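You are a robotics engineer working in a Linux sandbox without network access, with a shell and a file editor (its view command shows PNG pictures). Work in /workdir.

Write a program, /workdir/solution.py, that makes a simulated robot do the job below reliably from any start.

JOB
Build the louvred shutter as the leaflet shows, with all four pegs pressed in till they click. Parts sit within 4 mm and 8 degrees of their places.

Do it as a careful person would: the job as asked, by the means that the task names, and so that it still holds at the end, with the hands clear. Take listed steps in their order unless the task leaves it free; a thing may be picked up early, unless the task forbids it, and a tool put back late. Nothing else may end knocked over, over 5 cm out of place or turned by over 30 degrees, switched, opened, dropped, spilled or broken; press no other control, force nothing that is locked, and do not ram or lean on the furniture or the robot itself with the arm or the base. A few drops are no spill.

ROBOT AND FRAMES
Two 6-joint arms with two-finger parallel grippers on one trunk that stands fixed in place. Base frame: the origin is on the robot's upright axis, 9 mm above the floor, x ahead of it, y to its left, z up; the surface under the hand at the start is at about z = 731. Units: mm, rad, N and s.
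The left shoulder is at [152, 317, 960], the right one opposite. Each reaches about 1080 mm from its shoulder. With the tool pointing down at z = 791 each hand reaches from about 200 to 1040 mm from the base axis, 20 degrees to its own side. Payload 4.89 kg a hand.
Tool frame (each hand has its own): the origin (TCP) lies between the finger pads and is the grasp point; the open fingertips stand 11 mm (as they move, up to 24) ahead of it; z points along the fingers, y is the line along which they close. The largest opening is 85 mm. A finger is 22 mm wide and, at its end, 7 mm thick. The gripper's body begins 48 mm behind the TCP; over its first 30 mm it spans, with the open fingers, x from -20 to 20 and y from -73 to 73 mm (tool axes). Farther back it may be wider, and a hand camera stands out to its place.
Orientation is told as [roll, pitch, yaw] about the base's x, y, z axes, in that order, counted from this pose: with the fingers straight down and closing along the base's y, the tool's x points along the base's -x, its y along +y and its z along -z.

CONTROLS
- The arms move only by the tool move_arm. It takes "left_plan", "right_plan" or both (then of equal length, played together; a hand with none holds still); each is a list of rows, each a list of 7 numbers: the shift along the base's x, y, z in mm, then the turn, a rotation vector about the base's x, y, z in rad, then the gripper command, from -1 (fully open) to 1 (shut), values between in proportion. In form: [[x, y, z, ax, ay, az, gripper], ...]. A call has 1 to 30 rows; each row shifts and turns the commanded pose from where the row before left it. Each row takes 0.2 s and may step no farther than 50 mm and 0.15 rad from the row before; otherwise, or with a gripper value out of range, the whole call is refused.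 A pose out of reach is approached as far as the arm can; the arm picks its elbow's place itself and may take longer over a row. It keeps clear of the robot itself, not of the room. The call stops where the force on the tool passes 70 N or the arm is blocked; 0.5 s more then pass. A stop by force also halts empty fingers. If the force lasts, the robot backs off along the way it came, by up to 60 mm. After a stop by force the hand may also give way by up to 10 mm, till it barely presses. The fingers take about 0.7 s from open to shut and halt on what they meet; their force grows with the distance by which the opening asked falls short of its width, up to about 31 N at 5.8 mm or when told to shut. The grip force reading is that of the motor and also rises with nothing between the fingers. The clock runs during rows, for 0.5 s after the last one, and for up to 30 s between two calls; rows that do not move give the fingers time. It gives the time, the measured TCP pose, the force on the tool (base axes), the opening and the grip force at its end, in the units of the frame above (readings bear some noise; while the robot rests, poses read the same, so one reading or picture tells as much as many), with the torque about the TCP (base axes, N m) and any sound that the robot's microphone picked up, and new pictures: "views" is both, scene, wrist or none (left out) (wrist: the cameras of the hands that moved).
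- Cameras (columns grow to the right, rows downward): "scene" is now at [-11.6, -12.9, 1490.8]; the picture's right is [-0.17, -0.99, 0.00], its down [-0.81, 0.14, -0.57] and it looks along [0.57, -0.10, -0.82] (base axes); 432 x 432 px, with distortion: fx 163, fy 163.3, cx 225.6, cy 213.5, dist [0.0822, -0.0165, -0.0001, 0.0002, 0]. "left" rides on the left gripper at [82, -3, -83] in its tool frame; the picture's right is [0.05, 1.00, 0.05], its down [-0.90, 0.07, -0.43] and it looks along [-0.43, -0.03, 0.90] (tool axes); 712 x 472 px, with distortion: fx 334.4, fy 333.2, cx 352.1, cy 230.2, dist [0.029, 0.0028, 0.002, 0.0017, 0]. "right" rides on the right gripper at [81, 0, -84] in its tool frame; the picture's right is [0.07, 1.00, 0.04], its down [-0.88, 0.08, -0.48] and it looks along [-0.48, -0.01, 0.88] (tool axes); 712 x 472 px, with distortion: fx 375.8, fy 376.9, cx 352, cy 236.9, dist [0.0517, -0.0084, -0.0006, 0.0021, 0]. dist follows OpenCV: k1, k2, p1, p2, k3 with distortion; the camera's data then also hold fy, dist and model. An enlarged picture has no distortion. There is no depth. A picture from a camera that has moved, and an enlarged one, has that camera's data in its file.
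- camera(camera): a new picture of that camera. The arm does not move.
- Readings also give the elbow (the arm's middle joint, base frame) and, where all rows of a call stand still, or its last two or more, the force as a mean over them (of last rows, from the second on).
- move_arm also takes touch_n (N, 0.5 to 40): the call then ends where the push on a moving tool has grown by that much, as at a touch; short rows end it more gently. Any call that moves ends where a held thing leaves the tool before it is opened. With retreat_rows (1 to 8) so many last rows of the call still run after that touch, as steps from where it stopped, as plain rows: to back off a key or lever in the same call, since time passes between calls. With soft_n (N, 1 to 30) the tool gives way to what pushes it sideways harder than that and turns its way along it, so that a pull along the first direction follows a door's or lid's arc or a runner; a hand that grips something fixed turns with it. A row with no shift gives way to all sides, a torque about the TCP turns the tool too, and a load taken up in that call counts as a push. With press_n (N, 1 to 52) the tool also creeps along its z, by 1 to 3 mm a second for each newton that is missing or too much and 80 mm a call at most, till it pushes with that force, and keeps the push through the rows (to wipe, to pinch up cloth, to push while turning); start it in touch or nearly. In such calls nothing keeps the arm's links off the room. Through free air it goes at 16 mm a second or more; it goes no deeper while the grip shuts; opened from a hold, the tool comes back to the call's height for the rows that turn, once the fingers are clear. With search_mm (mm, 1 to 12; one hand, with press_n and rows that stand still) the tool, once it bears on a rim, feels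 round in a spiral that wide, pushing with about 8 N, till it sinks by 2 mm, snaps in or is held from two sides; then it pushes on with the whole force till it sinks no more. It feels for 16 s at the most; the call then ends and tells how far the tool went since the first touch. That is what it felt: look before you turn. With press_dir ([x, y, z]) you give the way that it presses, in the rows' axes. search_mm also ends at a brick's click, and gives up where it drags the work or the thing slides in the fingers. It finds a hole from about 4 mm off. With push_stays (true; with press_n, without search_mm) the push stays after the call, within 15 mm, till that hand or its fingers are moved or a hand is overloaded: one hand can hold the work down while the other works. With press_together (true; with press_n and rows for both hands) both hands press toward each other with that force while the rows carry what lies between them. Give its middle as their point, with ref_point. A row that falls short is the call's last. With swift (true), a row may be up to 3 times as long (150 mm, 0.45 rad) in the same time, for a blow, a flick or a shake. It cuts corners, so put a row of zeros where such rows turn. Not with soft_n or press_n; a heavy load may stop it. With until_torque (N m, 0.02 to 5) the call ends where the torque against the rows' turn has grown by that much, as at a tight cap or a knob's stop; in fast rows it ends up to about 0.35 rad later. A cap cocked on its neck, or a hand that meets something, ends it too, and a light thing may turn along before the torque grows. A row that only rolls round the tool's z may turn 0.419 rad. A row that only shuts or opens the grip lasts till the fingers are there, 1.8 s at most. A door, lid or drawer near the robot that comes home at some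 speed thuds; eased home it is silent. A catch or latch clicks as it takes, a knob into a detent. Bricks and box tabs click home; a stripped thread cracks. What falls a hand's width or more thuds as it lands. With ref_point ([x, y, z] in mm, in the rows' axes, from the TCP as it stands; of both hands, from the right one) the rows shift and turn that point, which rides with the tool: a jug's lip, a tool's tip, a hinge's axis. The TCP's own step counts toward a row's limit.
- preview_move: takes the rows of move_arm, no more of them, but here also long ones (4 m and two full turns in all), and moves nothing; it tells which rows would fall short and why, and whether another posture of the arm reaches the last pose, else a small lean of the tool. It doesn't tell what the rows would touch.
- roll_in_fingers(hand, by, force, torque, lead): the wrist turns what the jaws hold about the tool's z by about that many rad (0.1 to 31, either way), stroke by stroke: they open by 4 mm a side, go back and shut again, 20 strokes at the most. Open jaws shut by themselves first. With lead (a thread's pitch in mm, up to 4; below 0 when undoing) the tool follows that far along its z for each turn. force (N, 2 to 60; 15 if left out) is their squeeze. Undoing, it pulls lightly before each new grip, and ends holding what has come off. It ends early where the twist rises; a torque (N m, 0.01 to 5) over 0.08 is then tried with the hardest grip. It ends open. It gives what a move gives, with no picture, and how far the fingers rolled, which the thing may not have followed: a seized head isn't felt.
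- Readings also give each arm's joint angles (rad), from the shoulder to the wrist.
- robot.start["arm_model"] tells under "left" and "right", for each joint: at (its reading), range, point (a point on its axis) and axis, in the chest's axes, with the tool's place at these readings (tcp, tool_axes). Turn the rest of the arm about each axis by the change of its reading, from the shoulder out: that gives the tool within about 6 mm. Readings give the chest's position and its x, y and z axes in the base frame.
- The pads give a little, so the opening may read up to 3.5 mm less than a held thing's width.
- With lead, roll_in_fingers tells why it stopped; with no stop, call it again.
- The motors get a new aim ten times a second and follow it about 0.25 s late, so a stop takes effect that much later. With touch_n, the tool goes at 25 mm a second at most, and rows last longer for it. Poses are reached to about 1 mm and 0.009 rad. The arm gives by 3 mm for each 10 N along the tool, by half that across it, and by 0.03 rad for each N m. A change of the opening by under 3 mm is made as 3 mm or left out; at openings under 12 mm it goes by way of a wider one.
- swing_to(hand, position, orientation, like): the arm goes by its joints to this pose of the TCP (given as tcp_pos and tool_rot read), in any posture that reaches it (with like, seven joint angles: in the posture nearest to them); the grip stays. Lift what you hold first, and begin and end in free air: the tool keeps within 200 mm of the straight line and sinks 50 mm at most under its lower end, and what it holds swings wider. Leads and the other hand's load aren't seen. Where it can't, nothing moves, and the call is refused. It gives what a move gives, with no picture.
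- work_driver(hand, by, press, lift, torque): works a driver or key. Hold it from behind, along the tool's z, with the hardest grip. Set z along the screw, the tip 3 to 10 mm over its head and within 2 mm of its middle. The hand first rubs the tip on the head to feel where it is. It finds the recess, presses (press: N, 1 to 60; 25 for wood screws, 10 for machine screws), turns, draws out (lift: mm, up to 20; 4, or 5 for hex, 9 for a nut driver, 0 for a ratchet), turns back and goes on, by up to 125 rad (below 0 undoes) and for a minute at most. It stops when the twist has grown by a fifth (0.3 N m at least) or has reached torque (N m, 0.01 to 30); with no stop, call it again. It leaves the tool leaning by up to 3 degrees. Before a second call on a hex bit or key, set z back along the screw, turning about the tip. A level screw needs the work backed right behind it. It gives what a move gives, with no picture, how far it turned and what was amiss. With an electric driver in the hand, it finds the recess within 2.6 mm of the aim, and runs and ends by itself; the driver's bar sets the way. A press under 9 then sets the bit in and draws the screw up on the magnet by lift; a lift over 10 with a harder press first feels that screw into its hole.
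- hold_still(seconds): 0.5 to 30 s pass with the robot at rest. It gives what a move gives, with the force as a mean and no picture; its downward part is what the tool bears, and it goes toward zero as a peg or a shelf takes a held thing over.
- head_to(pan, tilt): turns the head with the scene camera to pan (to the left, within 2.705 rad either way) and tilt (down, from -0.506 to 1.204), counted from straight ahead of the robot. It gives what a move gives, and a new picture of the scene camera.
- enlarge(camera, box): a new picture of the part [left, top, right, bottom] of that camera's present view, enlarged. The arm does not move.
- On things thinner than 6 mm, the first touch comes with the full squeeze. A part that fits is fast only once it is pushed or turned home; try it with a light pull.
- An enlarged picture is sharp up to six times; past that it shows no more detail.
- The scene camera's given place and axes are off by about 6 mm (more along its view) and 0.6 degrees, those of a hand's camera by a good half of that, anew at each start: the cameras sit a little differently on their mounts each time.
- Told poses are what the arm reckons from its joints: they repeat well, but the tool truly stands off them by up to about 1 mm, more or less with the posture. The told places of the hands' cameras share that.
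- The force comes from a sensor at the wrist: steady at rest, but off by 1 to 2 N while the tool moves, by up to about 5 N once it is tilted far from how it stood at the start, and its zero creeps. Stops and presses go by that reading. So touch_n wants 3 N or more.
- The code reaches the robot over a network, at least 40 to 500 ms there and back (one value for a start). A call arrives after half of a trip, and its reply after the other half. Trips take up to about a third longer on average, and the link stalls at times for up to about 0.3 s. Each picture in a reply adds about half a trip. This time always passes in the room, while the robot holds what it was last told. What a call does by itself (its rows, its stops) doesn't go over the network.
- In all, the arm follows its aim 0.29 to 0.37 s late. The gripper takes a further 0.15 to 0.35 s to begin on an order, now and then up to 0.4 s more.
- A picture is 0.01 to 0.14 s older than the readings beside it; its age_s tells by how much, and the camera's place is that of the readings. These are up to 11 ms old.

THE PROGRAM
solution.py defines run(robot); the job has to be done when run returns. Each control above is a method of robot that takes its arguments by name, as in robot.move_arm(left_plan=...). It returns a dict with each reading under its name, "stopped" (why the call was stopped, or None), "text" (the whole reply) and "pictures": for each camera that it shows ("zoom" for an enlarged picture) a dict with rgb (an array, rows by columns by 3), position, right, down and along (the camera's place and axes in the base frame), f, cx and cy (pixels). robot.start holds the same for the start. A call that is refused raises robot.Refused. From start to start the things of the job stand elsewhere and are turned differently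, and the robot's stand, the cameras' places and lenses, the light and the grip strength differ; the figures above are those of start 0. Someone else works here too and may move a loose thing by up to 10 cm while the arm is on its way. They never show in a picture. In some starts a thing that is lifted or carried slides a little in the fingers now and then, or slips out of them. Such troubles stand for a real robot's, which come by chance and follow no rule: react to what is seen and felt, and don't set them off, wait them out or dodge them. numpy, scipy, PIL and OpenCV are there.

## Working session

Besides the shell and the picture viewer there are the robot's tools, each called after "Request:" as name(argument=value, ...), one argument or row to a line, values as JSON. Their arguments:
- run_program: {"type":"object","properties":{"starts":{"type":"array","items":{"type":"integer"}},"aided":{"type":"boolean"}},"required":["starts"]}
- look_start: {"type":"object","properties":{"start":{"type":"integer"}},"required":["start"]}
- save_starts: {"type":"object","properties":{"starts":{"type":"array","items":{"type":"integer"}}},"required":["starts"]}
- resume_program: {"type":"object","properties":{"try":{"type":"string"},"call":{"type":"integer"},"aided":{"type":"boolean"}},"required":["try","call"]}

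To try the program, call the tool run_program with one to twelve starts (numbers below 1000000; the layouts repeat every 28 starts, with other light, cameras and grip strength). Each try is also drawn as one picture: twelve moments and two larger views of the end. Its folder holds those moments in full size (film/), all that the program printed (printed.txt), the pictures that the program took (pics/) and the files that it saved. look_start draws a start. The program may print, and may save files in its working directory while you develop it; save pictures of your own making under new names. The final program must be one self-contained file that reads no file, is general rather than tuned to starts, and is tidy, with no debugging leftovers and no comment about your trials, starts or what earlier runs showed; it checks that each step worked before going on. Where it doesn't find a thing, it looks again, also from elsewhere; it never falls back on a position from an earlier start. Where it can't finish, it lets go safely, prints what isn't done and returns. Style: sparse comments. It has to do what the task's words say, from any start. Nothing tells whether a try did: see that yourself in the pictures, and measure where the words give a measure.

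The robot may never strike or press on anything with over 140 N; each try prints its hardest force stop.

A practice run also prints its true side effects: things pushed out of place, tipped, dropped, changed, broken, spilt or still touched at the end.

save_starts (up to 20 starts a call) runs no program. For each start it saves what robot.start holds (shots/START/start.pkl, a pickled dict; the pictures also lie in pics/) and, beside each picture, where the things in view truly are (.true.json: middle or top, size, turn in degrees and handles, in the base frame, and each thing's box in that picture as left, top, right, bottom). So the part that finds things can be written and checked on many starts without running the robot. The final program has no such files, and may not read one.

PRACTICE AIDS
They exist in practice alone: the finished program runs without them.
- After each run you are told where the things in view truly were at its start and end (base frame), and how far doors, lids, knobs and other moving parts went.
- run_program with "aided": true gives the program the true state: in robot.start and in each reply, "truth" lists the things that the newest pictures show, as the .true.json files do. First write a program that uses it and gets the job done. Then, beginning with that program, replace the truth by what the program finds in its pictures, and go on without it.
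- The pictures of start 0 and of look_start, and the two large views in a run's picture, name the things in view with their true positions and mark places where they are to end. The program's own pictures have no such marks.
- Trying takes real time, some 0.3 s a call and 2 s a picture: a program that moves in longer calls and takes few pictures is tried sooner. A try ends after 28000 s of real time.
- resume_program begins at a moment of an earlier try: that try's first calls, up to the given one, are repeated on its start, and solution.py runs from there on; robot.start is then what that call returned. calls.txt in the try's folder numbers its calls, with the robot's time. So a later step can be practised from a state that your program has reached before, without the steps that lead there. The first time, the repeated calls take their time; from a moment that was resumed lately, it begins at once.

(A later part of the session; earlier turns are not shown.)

```bash
cd /workdir; for n in 2 5; do grep -B9 "slat did not go in" runs/014_start$n/log.txt | grep -v '  !' | cut -c1-150; done; sed -n '/^\[112/,/^\[116/p;/^\[155/,/^\[165/p' runs/014_start0/log.txt | cut -c1-150; grep -h "sitting SLAT" runs/014*/log.txt | cut -d']' -f2- | cut -c20-110
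```

```text
[126 295s r369] jaws right 0 -> 6.0 at [ 763.8 -346.1  796.7] tilt 1 cam [-0.2 -1.   0. ]
[128 297s r373]   fit check_hold SLAT 0.71 d [ 0.4 -0.5  0.2] r[-0.  -0.   0.2] true [-0.7  0.4  0.5]
[130 305s r383]   fit check_hold SLAT 0.85 d [0.1 0.2 0. ] r[-0.1 -0.9 -0.1] true [0.6 0.1 0.6]
[130 305s r383]   fit follow_frame WORK 0.87 d [ 0.3 -0.1  0.3] r[ 0.  -0.1  0. ] 
[132 309s r387] feel left [ 0.1 -1.3 -0.3] F[ 1.7 -2.1  0. ] load [39.1 -3.3 60.4]
[133 310s r389] feel left [ 0.3 -0.   0.3] F[ 1.7 -1.4  0.6] load [40.4  0.8 59.8]
[134 312s r395] feel left [-0.4  0.7 -1.2] F[ 2.2 -0.6  1.4] load [36.9  0.9 55.6]
[135 315s r401] feel left [  1.2  11.1 -16.3] F[2.1 0.1 0.4] load [26.9  0.6 41.2]
[135 315s r401] SETBACK bring the slat did not go in
[47 112s r119] jaws left 0 -> 6.1 at [767.7 334.3 794.9] tilt 20 cam [ 0.9 -0.2  0.3]
[49 115s r123]   fit check_hold SLAT 0.95 d [-0.1  0.3 -0. ] r[ 0.  -0.2  0.1] true [-0.  -0.3 -0.2]
[53 134s r149]   fit check_hold SLAT 0.96 d [-0.2 -0.1  0.1] r[-0.  -0.2  0.1] true [-0.4 -0.8 -2.6]
[53 134s r149]   fit follow_frame WORK 0.90 d [ 0.7 -0.4 -0.7] r[ 0.  -0.  -0.1] 
[55 138s r154] feel left [-0.1  0.8 -0.6] F[-0.6 -0.2  0.5] load [-78.7  -3.   59.7]
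[56 140s r157] feel left [ 0.1 -0.4  0.9] F[-1.  -0.3  0.4] load [-79.9   1.1  58.2]
[57 142s r160] feel left [ 0.1  0.7 -1. ] F[-1.1  0.4  1.5] load [-82.8   0.3  54.3]
[58 144s r165] feel left [ -0.9  12.7 -17.9] F[-1.2  2.6  0.3] load [-91.4  -0.1  41.8]
[58 144s r165] SETBACK bring the slat did not go in
--
[178 471s r618] jaws right 0 -> 6.1 at [716.4 160.6 794.1] tilt 10 cam [ 1.  -0.2  0.2]
[180 474s r623]   fit check_hold SLAT 0.88 d [-0.  -0.1  0.1] r[-0.1 -0.1  0.2] true [ -0.2 -24.2  -0.3]
[183 485s r639]   fit check_hold SLAT 0.60 d [-0.4 -0.1  0. ] r[-0.1  0.1  0. ] true [  0.6 -24.1  -0. ]
[183 485s r639]   fit follow_frame WORK 0.86 d [-0.7  0.1 -0.3] r[ 0.2 -0.1 -0. ] 
[185 489s r646] feel left [-0.   0.2 -1.7] F[-0.9 -3.5  1.4] load [70.6  2.7 61.3]
[186 490s r650] feel left [-0.6 -0.5 -0.2] F[-0.3 -3.   3. ] load [70.  -0.7 59.7]
[187 492s r657] feel left [ 0.2 -0.4 -0.3] F[-0.2 -2.4  3.3] load [65.9 -0.8 54.1]
[188 495s r667] feel left [ 0.1  6.8 -9.6] F[-1.9 -1.8  0.8] load [52.5 -0.8 33.9]
[188 495s r667] SETBACK bring the slat did not go in
--
[194 509s r693]   fit measure_hold SLAT 0.75 d [  0.1 -28.9  14.3] r[-33.6   0.6   0.2] true [ 0.  -0.9 -1.1]
[194 509s r693]   fit measure_hold SLAT 0.54 d [ 0.1  0.  -0. ] r[ 0.  -0.2 -0. ] true [-0.  -0.9 -1.1]
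[197 521s r710]   fit check_hold SLAT 0.50 d [-0.  0. -0.] r[ 0. -0. -0.] true [ 0.8 -2.  -0.4]
[197 521s r710]   fit follow_frame WORK 0.80 d [-0.4  0.6 -0.4] r[ 0.1 -0.1  0.2] 
[199 525s r716] feel left [ 0.7 -0.3  0.5] F[-0.1 -3.9 -0.4] load [70.   2.3 58.9]
[200 526s r720] feel left [-0.9  0.2 -0.3] F[-0.2 -2.8 -0.6] load [70.7 -0.4 59.7]
[201 528s r727] feel left [ 0.2  0.6 -0.2] F[-1.7 -1.5 -0.7] load [67.  -0.9 54. ]
[202 531s r736] feel left [-0.4  5.8 -7.9] F[-0.9 -2.8 -1.2] load [51.6 -0.2 32.2]
[202 531s r736] SETBACK bring the slat did not go in
[112 250s r328] feel left [ 0.3 -0.  -0.4] F[1.1 3.4 0.3] load [-104.1   -0.4   26.1]
[113 250s r329]   fit check_hold SLAT 0.26 d [-0.2  0.   0. ] r[ 0.   0.7 -0.1] true [1.  0.  0.4]
[115 255s r341]   fit measure_hold SLAT 0.29 d [ -0.1 -11.5   2.8] r[-17.5   1.2  -0.7] true [0.9 1.3 0.3]
[115 255s r341] SETBACK bring the part does not show in the fingers
[119 270s r362]   fit follow_frame WORK 0.74 d [ 1.1 -0.5  1.1] r[0.  0.1 0.1] 
[120 270s r364]   fit check_hold SLAT 0.93 d [-0.2  0.1  0.1] r[ 0.2 -0.2  0. ] true [0.5 1.3 0.5]
[122 276s r372]   fit measure_hold SLAT 0.82 d [-0.3 -9.7  2.3] r[-17.3  -0.4  -0.3] true [ 0.2 -0.  -0.2]
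[122 276s r372]   fit measure_hold SLAT 0.92 d [-0.  -0.4  0. ] r[0.  0.2 0. ] true [ 0.3  0.3 -0.2]
[125 290s r389]   fit check_hold SLAT 0.85 d [-0.2 -0.5  0.1] r[ 0.2  0.3 -0. ] true [ 1.1 -0.1 -0.3]
[125 290s r389]   fit follow_frame WORK 0.86 d [-0.3  0.3  1.1] r[-0.  0. -0.] 
[127 293s r393] feel left [ 0.2 -0.3 -0.1] F[ 0.8  2.2 -1.1] load [-79.6   2.7  61. ]
[128 294s r395] feel left [-0.6 -0.5  0.6] F[ 2.2  4.1 -2.4] load [-80.1  -0.6  60.3]
[129 296s r400]   ! left stopped in row 5 (left hand): touch  F [1.2, 2.5, -0.7] op 6.1
[129 296s r400] feel left [-0.3 -0.  -1.5] F[ 1.2  2.5 -0.7] load [-83.5  -0.3  56.7]
[130 298s r403]   ! left stopped in row 4 (left hand): touch  F [1.3, 3.7, -1.9] op 6.1
[130 298s r403] feel left [  3.7  11.7 -19.1] F[ 1.3  3.7 -1.9] load [-87.   -0.7  51.8]
[130 298s r403] SETBACK bring the slat did not go in
[133 306s r415]   fit follow_frame WORK 0.75 d [ 1.2 -0.6  1.1] r[0.  0.  0.1] 
[134 306s r416]   fit check_hold SLAT 0.83 d [-0.1  0.2  0.1] r[-0.1 -0.2  0. ] true [ 0.6  0.6 -0.4]
[136 312s r425]   fit measure_hold SLAT 0.83 d [ 0.  -9.9  1.8] r[-17.7  -0.4  -0.5] true [0.5 0.3 0.2]
[136 312s r425]   fit measure_hold SLAT 0.81 d [-0.1 -0.1  0. ] r[0.  0.2 0. ] true [0.6 0.5 0.2]
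[139 324s r441]   fit check_hold SLAT 0.84 d [ 0.4 -0.5  0.2] r[ 0.3  0.2 -0. ] true [ 1.3  0.4 -0.4]
[139 324s r441]   fit follow_frame WORK 0.87 d [-0.   0.7  1.1] r[-0.  0. -0.] 
[141 327s r445] feel left [ 0.8 -0.3  0.3] F[ 0.8  2.5 -1.2] load [-79.6   2.1  60.6]
[142 328s r447] feel left [-0.8 -0.6 -0.2] F[ 2.3  2.7 -0.8] load [-80.2  -0.6  61. ]
[143 330s r451]   ! left stopped in row 5 (left hand): touch  F [1.0, 3.5, -1.7] op 6.1
[143 330s r451] feel left [ 0.5 -0.5 -0.5] F[ 1.   3.5 -1.7] load [-84.   -1.   55.7]
[144 332s r455]   ! left stopped in row 7 (left hand): touch  F [0.5, 3.0, -1.2] op 6.1
[144 332s r455] feel left [ 1.6  5.9 -8.9] F[ 0.5  3.  -1.2] load [-93.1  -0.1  41.5]
[144 332s r455] SETBACK bring the slat did not go in
[147 340s r468]   fit follow_frame WORK 0.75 d [ 1.9 -0.6  1.3] r[-0.   0.   0.1] 
[148 340s r470]   fit check_hold SLAT 0.82 d [-0.1  0.2  0.1] r[ 0.1 -0.3  0. ] true [ 0.9  1.2 -0.2]
[150 346s r479]   fit measure_hold SLAT 0.80 d [-0.1 -9.8  2.4] r[-17.4  -0.5  -0.4] true [0.8 0.5 0.7]
[150 346s r479]   fit measure_hold SLAT 0.81 d [-0.1 -0.2  0. ] r[0.  0.1 0. ] true [0.8 0.7 0.7]
[153 359s r494]   fit check_hold SLAT 0.84 d [ 0.  -0.   0.2] r[ 0.3  0.3 -0. ] true [ 1.2  0.2 -0.7]
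[153 359s r494]   fit follow_frame WORK 0.86 d [-0.5  0.6  1.1] r[-0.   0.  -0.1] 
[155 362s r498] feel left [ 0.3 -0.1 -0.5] F[ 0.7  2.1 -0.5] load [-79.5   2.7  61.4]
[155 362s r498] feel left [ 0.3 -0.1 -0.5] F[ 0.7  2.1 -0.5] load [-79.5   2.7  61.4]
[156 363s r500] feel left [0.1 0.1 0.3] F[ 1.5  2.6 -1.7] load [-79.4  -1.2  60.6]
[156 363s r500] feel left [0.1 0.1 0.3] F[ 1.5  2.6 -1.7] load [-79.4  -1.2  60.6]
[157 365s r504] feel left [ 0.7  0.3 -1.2] F[0.7 3.6 0.2] load [-83.1  -0.9  56.4]
[157 365s r504] feel left [ 0.7  0.3 -1.2] F[0.7 3.6 0.2] load [-83.1  -0.9  56.4]
[158 366s r507]   ! left stopped in row 4 (left hand): touch  F [1.3, 2.8, -2.4] op 6.1
[158 366s r507]   ! left stopped in row 4 (left hand): touch  F [1.3, 2.8, -2.4] op 6.1
[158 366s r507] feel left [  5.3  16.9 -26. ] F[ 1.3  2.8 -2.4] load [-86.5  -1.1  51.6]
[158 366s r507] feel left [  5.3  16.9 -26. ] F[ 1.3  2.8 -2.4] load [-86.5  -1.1  51.6]
[158 366s r507] SETBACK bring the slat did not go in
[158 366s r507] SETBACK bring the slat did not go in
[161 373s r519]   fit follow_frame WORK 0.74 d [ 0.5 -0.7  1.3] r[-0.   0.   0.1] 
[161 373s r519]   fit follow_frame WORK 0.74 d [ 0.5 -0.7  1.3] r[-0.   0.   0.1] 
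[162 373s r520]   fit check_hold SLAT 0.80 d [0.  0.1 0.1] r[-0.  -0.3  0.1] true [ 0.9  1.1 -0.2]
[162 373s r520]   fit check_hold SLAT 0.80 d [0.  0.1 0.1] r[-0.  -0.3  0.1] true [ 0.9  1.1 -0.2]
[162 373s r520] SETBACK travel no free way for the arm
[162 373s r520] SETBACK travel no free way for the arm
[164 376s r524]   fit follow_frame WORK 0.76 d [ 0.2 -0.3  1.2] r[-0.  0. -0.] 
[164 376s r524]   fit follow_frame WORK 0.76 d [ 0.2 -0.3  1.2] r[-0.  0. -0.] 
[165 376s r526]   fit check_hold SLAT 0.80 d [-0.3  0.2  0. ] r[ 0.1 -0.2  0. ] true [1.4 0.5 0.5]
[165 376s r526]   fit check_hold SLAT 0.80 d [-0.3  0.2  0. ] r[ 0.1 -0.2  0. ] true [1.4 0.5 0.5]
[165 376s r526] SETBACK travel no free way for the arm
[167 387s r539]   ! left stopped in row 12 (left hand): touch  F [0.3, -0.2, 0.2] op 6.1
[167 387s r539] feel left [ -0.5  -0.7 -68.5] F[ 0.3 -0.2  0.2] load [-26.7  -5.8  46.9]
[168 389s r541] jaws left 16 -> 16.0 at [746.3 -92.2 798.7] tilt 9 cam [-0.5 -0.9  0.1]
[170 398s r548] end
 0.95 d [-0.1  0.  -0.5] r[ 0.   0.3 -0. ] true [-0.  -0.7  0.1]
 0.97 d [-0.  0. -0.] r[ 0. -0. -0.] true [-0.1  0.6 -0.4]
 0.99 d [-0. -0. -0.] r[ 0.1 -0.  -0. ] true [ 0.4 -0.7  0. ]
 1.00 d [-0.   0.  -0.6] r[ 0. -0. -0.] true [ 0.1 -0.2 -0.5]
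 0.97 d [-0.   0.  -0.7] r[ 0. -0. -0.] true [-0.6 -0.8 -0.9]
 0.97 d [-0.   0.  -0.3] r[ 0. -0. -0.] true [-0.9 -0.2 -0.2]
 0.99 d [-0.  -0.  -0.8] r[ 0. -0. -0.] true [-0.1  0.2 -0.3]
 0.67 d [-0.   0.  -0.4] r[ 0.2 -0.  -0. ] true [-0.2 -0.7  0.4]
 0.95 d [-0.2  0.  -0.9] r[ 0.   0.6 -0. ] true [ 1.5 -0.5 -1.4]
 0.99 d [-0.   0.  -0.7] r[ 0.1 -0.  -0. ] true [ 1.4 -0.2 -1.3]
 0.97 d [-0.   0.  -0.8] r[ 0. -0. -0.] true [ 1.5 -0.8 -1.3]
 0.99 d [-0.   0.  -0.3] r[ 0. -0. -0.] true [ 0.8 -0.6 -0.9]
 0.95 d [-0.   0.  -0.5] r[ 0. -0. -0.] true [-0.1 -0.1  0.2]
 0.99 d [-0.  -0.  -0.5] r[-0. -0.  0.] true [-0.3  0.9  0.5]
 0.97 d [-0.   0.  -0.8] r[-0. -0.  0.] true [ 0.4  0.9 -0.3]
 0.89 d [-0.   0.  -0.6] r[ 0.1 -0.  -0. ] true [ 0.6 -0.2  0.1]
 0.98 d [-0.   0.  -0.3] r[0.1 0.  0. ] true [ 0.4 -0.7 -0.8]
 0.99 d [-0.   0.  -0.8] r[ 0.1 -0.  -0. ] true [ 0.5 -1.  -0.2]
 0.99 d [-0.   0.  -0.3] r[-0. -0.  0.] true [ 0.6 -0.3 -0.4]
 0.98 d [-0.   0.  -0.3] r[ 0.1 -0.  -0. ] true [ 0.6 -0.2 -0.7]
 0.94 d [-0.   0.  -0.7] r[ 0.1 -0.  -0. ] true [ 0.7 -1.8 -0.7]
 0.96 d [-0.   0.  -0.5] r[ 0. -0. -0.] true [ 1.1 -0.5 -0.7]
 0.93 d [-0.   0.  -0.8] r[-0. -0.  0.] true [-0.  -1.4 -0.9]
 0.80 d [-0.   0.  -0.8] r[ 0.1 -0.  -0. ] true [-0.  -0.8 -0.6]
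```

```bash
cd /workdir; sed -n '/DONE slat 8/,/^\[310/p' runs/014_start5/log.txt | cut -c1-170 | head -12;  sed -n '/DONE strip 1/,/^\[330/p' runs/014_start23/log.txt | cut -c1-170 | head -40; grep -h -B1 -A1 "fit measure_hold SLAT" runs/014_start{5,23,2}/log.txt | cut -c1-130 | awk 'NR<=45'
```

```text
[268 695s r1017] fill DONE slat 8
[277 713s r1038]   fit find_strips STRIP 0.94 d [-1.5  0.1 -0.5] r[ 0.2 -0.1 -0. ] true [-0.8 -0.  -0.1]
[281 721s r1046]   fit find_strips STRIP 0.94 d [ 0.1 -0.1 -1.9] r[ 1.3 -0.2  0.1] true [-1.  -0.7  0.4]
[281 721s r1046] find STRIP missing 0 [ 751 -363  764] [ 710 -273  764]
[281 721s r1048] plan_pick right [ 750.8 -363.   764.1] grasp 78 [15.   0.  21.6] w40 tilt 0 cam [-1.  0. -0.]
[283 726s r1052]   fit pick STRIP 0.97 d [-0.3 -0.6  0.3] r[ 0.1  0.  -0. ] true [ 1.1  0.6 -0.4]
[285 732s r1057]   ! right stopped in row 9 (right hand): touch  F [-0.1, -1.1, 0.7] op 46.0
[285 732s r1057] feel left [ 0.1  0.1 -6.4] F[-0.1 -1.1  0.7]
[285 732s r1057] SETBACK grip the fingers met something
[288 737s r1064]   fit follow_frame WORK 0.81 d [ 0.   0.4 -0.3] r[0.  0.1 0. ] 
[290 741s r1068]   fit follow_frame WORK 0.84 d [-0.6  0.3  0.1] r[ 0.1  0.1 -0. ] 
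[290 741s r1068]   fit sitting STRIP 0.35 d [ 3.8 -1.7  0.4] r[-0.2 -0.6 -0.7] true [190.9  -2.9 -26.3]
[260 592s r803] fill DONE strip 1
[260 592s r804] plan_pick right [ 829.8 -336.3  752.9] grasp 214 [25.  -3.9 21.6] w40 tilt 18 cam [ 1.  -0.1 -0. ]
[262 598s r809]   fit pick STRIP 0.96 d [ 0.4 -0.2  0.1] r[-0.3  0.  -0. ] true [-0.1 -0.4 -0.4]
[264 603s r813] feel left [-0.3  0.2 -0.1] F[0.9 0.9 0.3]
[265 605s r816] jaws right 0 -> 18.3 at [ 857.5 -333.3  784.9] tilt 19 cam [ 1.  -0.1  0. ]
[266 608s r821] jaws right 46 -> 46.4 at [ 858.2 -334.2  784.9] tilt 19 cam [ 1.  -0.1 -0. ]
[266 608s r821] SETBACK grip the grip missed
[269 613s r827]   fit follow_frame WORK 0.80 d [-0.1 -0.  -0. ] r[-0.1  0.1  0. ] 
[271 617s r831]   fit follow_frame WORK 0.80 d [-0.1  0.  -0.1] r[0.  0.1 0. ] 
[271 617s r831]   fit sitting STRIP 0.39 d [4.4 3.1 0.2] r[ 0.3 -0.3  0.1] true [  -4.  -195.1    1.3]
[280 636s r853]   fit find_strips STRIP 0.98 d [ 12.6  -1.1 -11.1] r[-4.7 -0.6  0.1] true [ 0.3 -0.   0.2]
[280 636s r853] find STRIP missing 0 [ 833 -321  748]
[280 636s r854] plan_pick right [ 832.7 -321.   747.8] grasp 212 [25.   2.  20.4] w40 tilt 7 cam [-1.   0.1  0. ]
[282 642s r858]   fit pick STRIP 0.97 d [-0.5  0.   0.1] r[ 0.3  0.  -0. ] true [ 0.2 -0.   0.1]
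[284 647s r863] feel left [-0.2 -0.9  0.2] F[0.2 0.1 2.3]
[285 649s r870] jaws right 0 -> 40.9 at [ 808.8 -313.6  767.2] tilt 6 cam [-1.   0.1 -0. ]
[287 651s r875]   fit check_hold STRIP 0.91 d [0.2 0.1 0.3] r[-0.1 -0.1  0. ] true [-0.4  0.4 -0.5]
[289 657s r884]   fit check_hold STRIP 0.62 d [-0.2  0.2 -0.1] r[-0.1 -0.   0. ] true [ 0.  -0.3 -0.1]
[289 657s r884]   fit follow_frame WORK 0.75 d [ 0.3 -0.3  0.1] r[-0. -0. -0.] 
[291 662s r889] feel left [ 0.5 -0.2 -0.3] F[1.2 1.  1.3] load [ 2.8 93.4 52.9]
[292 663s r894] feel left [-0.8  0.1  0. ] F[ 0.7  0.2 -0.4] load [-1.1 94.8 52.6]
[293 665s r899] feel left [ 0.5 -0.  -0.9] F[1.  0.5 1.4] load [-0.4 93.5 50.2]
[294 666s r904]   ! right stopped in row 1 (right hand): touch  F [0.9, -0.3, 1.0] op 40.3
[294 666s r904] feel left [ 2.1 -0.5 -0.8] F[ 0.9 -0.3  1. ] load [-0.4 93.8 50. ]
[295 668s r908] jaws right 47 -> 47.6 at [895.9 -82.8 804.5] tilt 8 cam [ 0.  1. -0.]
[298 672s r913]   fit follow_frame WORK 0.52 d [-0.4 -0.1  0.1] r[-0. -0.  0.] 
[298 672s r913]   fit sitting STRIP 0.95 d [-0.1 -2.6  0.4] r[ 0.2  0.  -0.3] true [-0.   1.  -0.1]
[298 672s r913] SETBACK fill the strip does not sit in its place
[300 676s r917]   fit follow_frame WORK 0.65 d [ 0.2 -0.   0.2] r[-0.1  0.  -0. ] 
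[302 679s r921]   fit follow_frame WORK 0.52 d [-0.2 -0.1  0.1] r[-0. -0.  0.] 
[302 679s r921]   fit sitting STRIP 0.96 d [-0.2 -2.6  0.4] r[ 0.9  0.1 -0.2] true [ 0.1  1.2 -0. ]
[311 697s r942]   fit find_strips STRIP 0.47 d [-0.   0.1 -2.2] r[ 4.5  0.8 -0.9] true [  50.8  370.2 -140. ]
[321 716s r969]   fit hunt STRIP 0.21 d [ 3.4 16.4  0.8] r[-18.1 162.9 -47. ] true [ 204.3  -87.7 -103.9]
[331 739s r996]   fit hunt STRIP 0.14 d [ -6.  -31.7   3.1] r[  9.2   4.9 165.2] true [-18.  110.6 -78.9]
[342 769s r1030]   fit hunt STRIP 0.07 d [ 9.2  0.7 -0.6] r[  10.  -175.7   -2.4] true [-317.5   56.6  -59.4]
[354 803s r1066]   fit hunt STRIP 0.25 d [11.7 -7.1 21.8] r[168.5  -2.1   2.9] true [-33.7  93.9  99.6]
[364 827s r1093]   fit hunt STRIP 0.21 d [ 17.4  37.6 -37.4] r[  -5.1   11.  -177.7] true [-161.7  720.9  123.3]
[364 827s r1093] find STRIP missing 1 
[364 827s r1093] SETBACK plan_pick no strip was found
[366 836s r1101]   fit follow_frame WORK 0.65 d [0.3 0.3 0.1] r[-0.1  0.  -0. ] 
[62 149s r176]   fit check_hold SLAT 0.95 d [ 0.2  0.1 -0.2] r[ 0.1  0.6 -0.1] true [ 0.1 -0.9 -2.6]
[64 157s r187]   fit measure_hold SLAT 0.82 d [  0.4 -10.8   2.4] r[-18.6   0.5  -0.3] true [-1.1  0.1 -0.7]
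[64 157s r187]   fit measure_hold SLAT 0.97 d [-0.   0.1 -0.1] r[0.  0.1 0. ] true [-1.  -0.1 -0.7]
[67 169s r200]   fit check_hold SLAT 0.92 d [-0.2 -0.1  0.1] r[-0.  -0.7  0.2] true [-0.2  0.1 -0.9]
--
[95 241s r289]   fit check_hold SLAT 0.30 d [-0.1 -0.   0. ] r[ 0.  -0.2  0. ] true [-0.3  0.9 -0.1]
[97 247s r303]   fit measure_hold SLAT 0.34 d [ 0.1 -6.9  6.3] r[-18.3   0.3   0.1] true [-0.4 -1.  -2.9]
[97 247s r303]   fit measure_hold SLAT 0.41 d [-0.  0. -0.] r[ 0.  -0.1  0. ] true [-0.4 -1.  -2.9]
[99 256s r320] jaws left 13 -> 12.7 at [789.2 -11.4 784.3] tilt 40 cam [ 1.  -0.1  0.3]
--
[117 298s r369]   fit check_hold SLAT 0.42 d [ 0.1  0.  -0. ] r[ 0.  -0.2  0. ] true [ 1.  -0.4 -0.4]
[119 304s r385]   fit measure_hold SLAT 0.39 d [ -0.1 -28.    8.1] r[-19.   -0.1   1.5] true [ 1.7 19.2 -7.2]
[119 304s r385]   fit measure_hold SLAT 0.39 d [ 0.2 -0.  -0.1] r[-0.1 -0.  -0.1] true [ 1.4 19.2 -7. ]
[121 314s r404] jaws left 13 -> 12.7 at [771.8 -42.8 783.5] tilt 40 cam [-1.   0.1 -0.3]
--
[141 367s r475]   fit check_hold SLAT 0.42 d [-0.1 -0.   0. ] r[-0.  -0.2 -0. ] true [-0.6  0.4 -0.2]
[143 373s r486]   fit measure_hold SLAT 0.37 d [ 0.2  3.  18.4] r[-18.    0.8   0. ] true [ -1.2  -7.7 -11.5]
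[143 373s r486]   fit measure_hold SLAT 0.41 d [ 0.  0. -0.] r[0. 0. 0.] true [ -1.3  -7.7 -11.5]
[145 383s r498] jaws left 13 -> 12.7 at [772.7 -72.1 783.3] tilt 45 cam [ 0.9 -0.2  0.4]
--
[165 432s r562]   fit check_hold SLAT 0.14 d [-0.  0. -0.] r[ 0.   0.1 -0. ] true [ 1.4 -2.2 -0.1]
[167 438s r581]   fit measure_hold SLAT 0.56 d [-0.1 -4.8 -7.4] r[-17.3   0.4  -0. ] true [ 1.3 -9.7  0.3]
[167 438s r581]   fit measure_hold SLAT 0.17 d [-0.  0. -0.] r[ 0.  0. -0.] true [ 1.3 -9.7  0.3]
[169 446s r593] jaws right 13 -> 12.7 at [ 776.7 -102.9  785.9] tilt 39 cam [-1.   0.1 -0.3]
--
[192 501s r682]   fit check_hold SLAT 0.32 d [ 0.4 -0.9  0.5] r[-0.3  1.3  0.1] true [  0.2 -20.9   3.5]
[194 509s r693]   fit measure_hold SLAT 0.75 d [  0.1 -28.9  14.3] r[-33.6   0.6   0.2] true [ 0.  -0.9 -1.1]
[194 509s r693]   fit measure_hold SLAT 0.54 d [ 0.1  0.  -0. ] r[ 0.  -0.2 -0. ] true [-0.  -0.9 -1.1]
[197 521s r710]   fit check_hold SLAT 0.50 d [-0.  0. -0.] r[ 0. -0. -0.] true [ 0.8 -2.  -0.4]
--
[206 538s r751]   fit check_hold SLAT 0.56 d [ 0.4 -0.   0.2] r[ 0.   0.1 -0. ] true [ 0.3 -0.3 -0.7]
[208 545s r761]   fit measure_hold SLAT 0.71 d [  0.3 -10.5   7.4] r[-17.3   0.3  -0. ] true [ 0.3  0.4 -0.7]
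[208 545s r762]   fit measure_hold SLAT 0.54 d [ 0.  0. -0.] r[ 0.  -0.1 -0. ] true [ 0.2  0.4 -0.7]
[211 557s r778]   fit check_hold SLAT 0.42 d [-0.2 -0.  -0.1] r[-0.  -0.6  0. ] true [ 1.2 -0.7 -0.8]
[213 564s r788]   fit measure_hold SLAT 0.81 d [ -0.3 -10.3   7. ] r[-17.4  -0.5   0. ] true [ 1.1 -0.4 -0.7]
[213 564s r788]   fit measure_hold SLAT 0.42 d [-0.1 -0.  -0. ] r[-0.   0.1  0.1] true [ 1.2 -0.4 -0.7]
[214 571s r797]   fit follow_frame WORK 0.79 d [-0.4  0.3 -0.6] r[ 0.1 -0.1  0.2] 
--
[220 581s r821]   fit check_hold SLAT 0.25 d [-0.2  0.  -0. ] r[ 0.   0.4 -0. ] true [ 1.3 -1.3 -0.6]
[222 587s r841]   fit measure_hold SLAT 0.63 d [-0.1 -3.6  4.7] r[-17.1   0.7  -0.1] true [ 1.2 -8.  -0.1]
[222 587s r841]   fit measure_hold SLAT 0.24 d [-0. -0.  0.] r[-0.   0.1  0. ] true [ 1.2 -8.  -0.1]
[224 596s r863] jaws right 13 -> 12.7 at [ 818.  -129.3  784.9] tilt 36 cam [-1.  -0.  -0.1]
--
[242 633s r918]   fit check_hold SLAT 0.45 d [-0.  -0.1 -0. ] r[0.  0.1 0. ] true [ 1.  -1.4  0.6]
[244 640s r935]   fit measure_hold SLAT 0.73 d [ -0.  -11.8  -2.8] r[-17.1  -0.5   0.1] true [ 0.9 -0.9 -0.1]
```

```bash
cd /workdir && wc -l src/*.py dev/*.py && ls runs
```

```text
   157 src/10_geometry.py
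   124 src/20_kinematics.py
    64 src/30_views.py
   161 src/40_shapes.py
   262 src/50_seeing.py
   119 src/60_robot.py
   118 src/70_bench.py
   219 src/75_scout.py
   379 src/80_job.py
    28 dev/base0.py
    85 dev/collect.py
    37 dev/data.py
    72 dev/debug.py
    20 dev/e1.py
    10 dev/ed.py
    23 dev/ex1.py
    18 dev/ex2.py
    41 dev/ex3.py
    31 dev/feas.py
    26 dev/k0.py
    24 dev/m1.py
    23 dev/m2.py
     4 dev/m3.py
    30 dev/meas.py
    13 dev/mkworlds.py
   123 dev/mock.py
    21 dev/show.py
     7 dev/t1.py
    15 dev/t10.py
    22 dev/t11.py
    17 dev/t12.py
    13 dev/t13.py
    14 dev/t2.py
     9 dev/t3.py
    10 dev/t4.py
    24 dev/t5.py
    21 dev/t6.py
    18 dev/t7.py
    21 dev/t8.py
    33 dev/t9.py
  2456 total
002_start1
004_start0
005_start0
005_start11
005_start2
005_start7
006_start0
008_start125
008_start130
009_start112
009_start113
009_start114
009_start115
009_start116
009_start117
009_start118
009_start119
009_start120
009_start121
009_start122
009_start123
010_start126
010_start127
010_start128
010_start129
010_start131
010_start132
010_start133
010_start134
010_start135
010_start136
010_start137
010_start139
011_start0
012_start0
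013_start0
014_start0
014_start2
014_start23
014_start5
```

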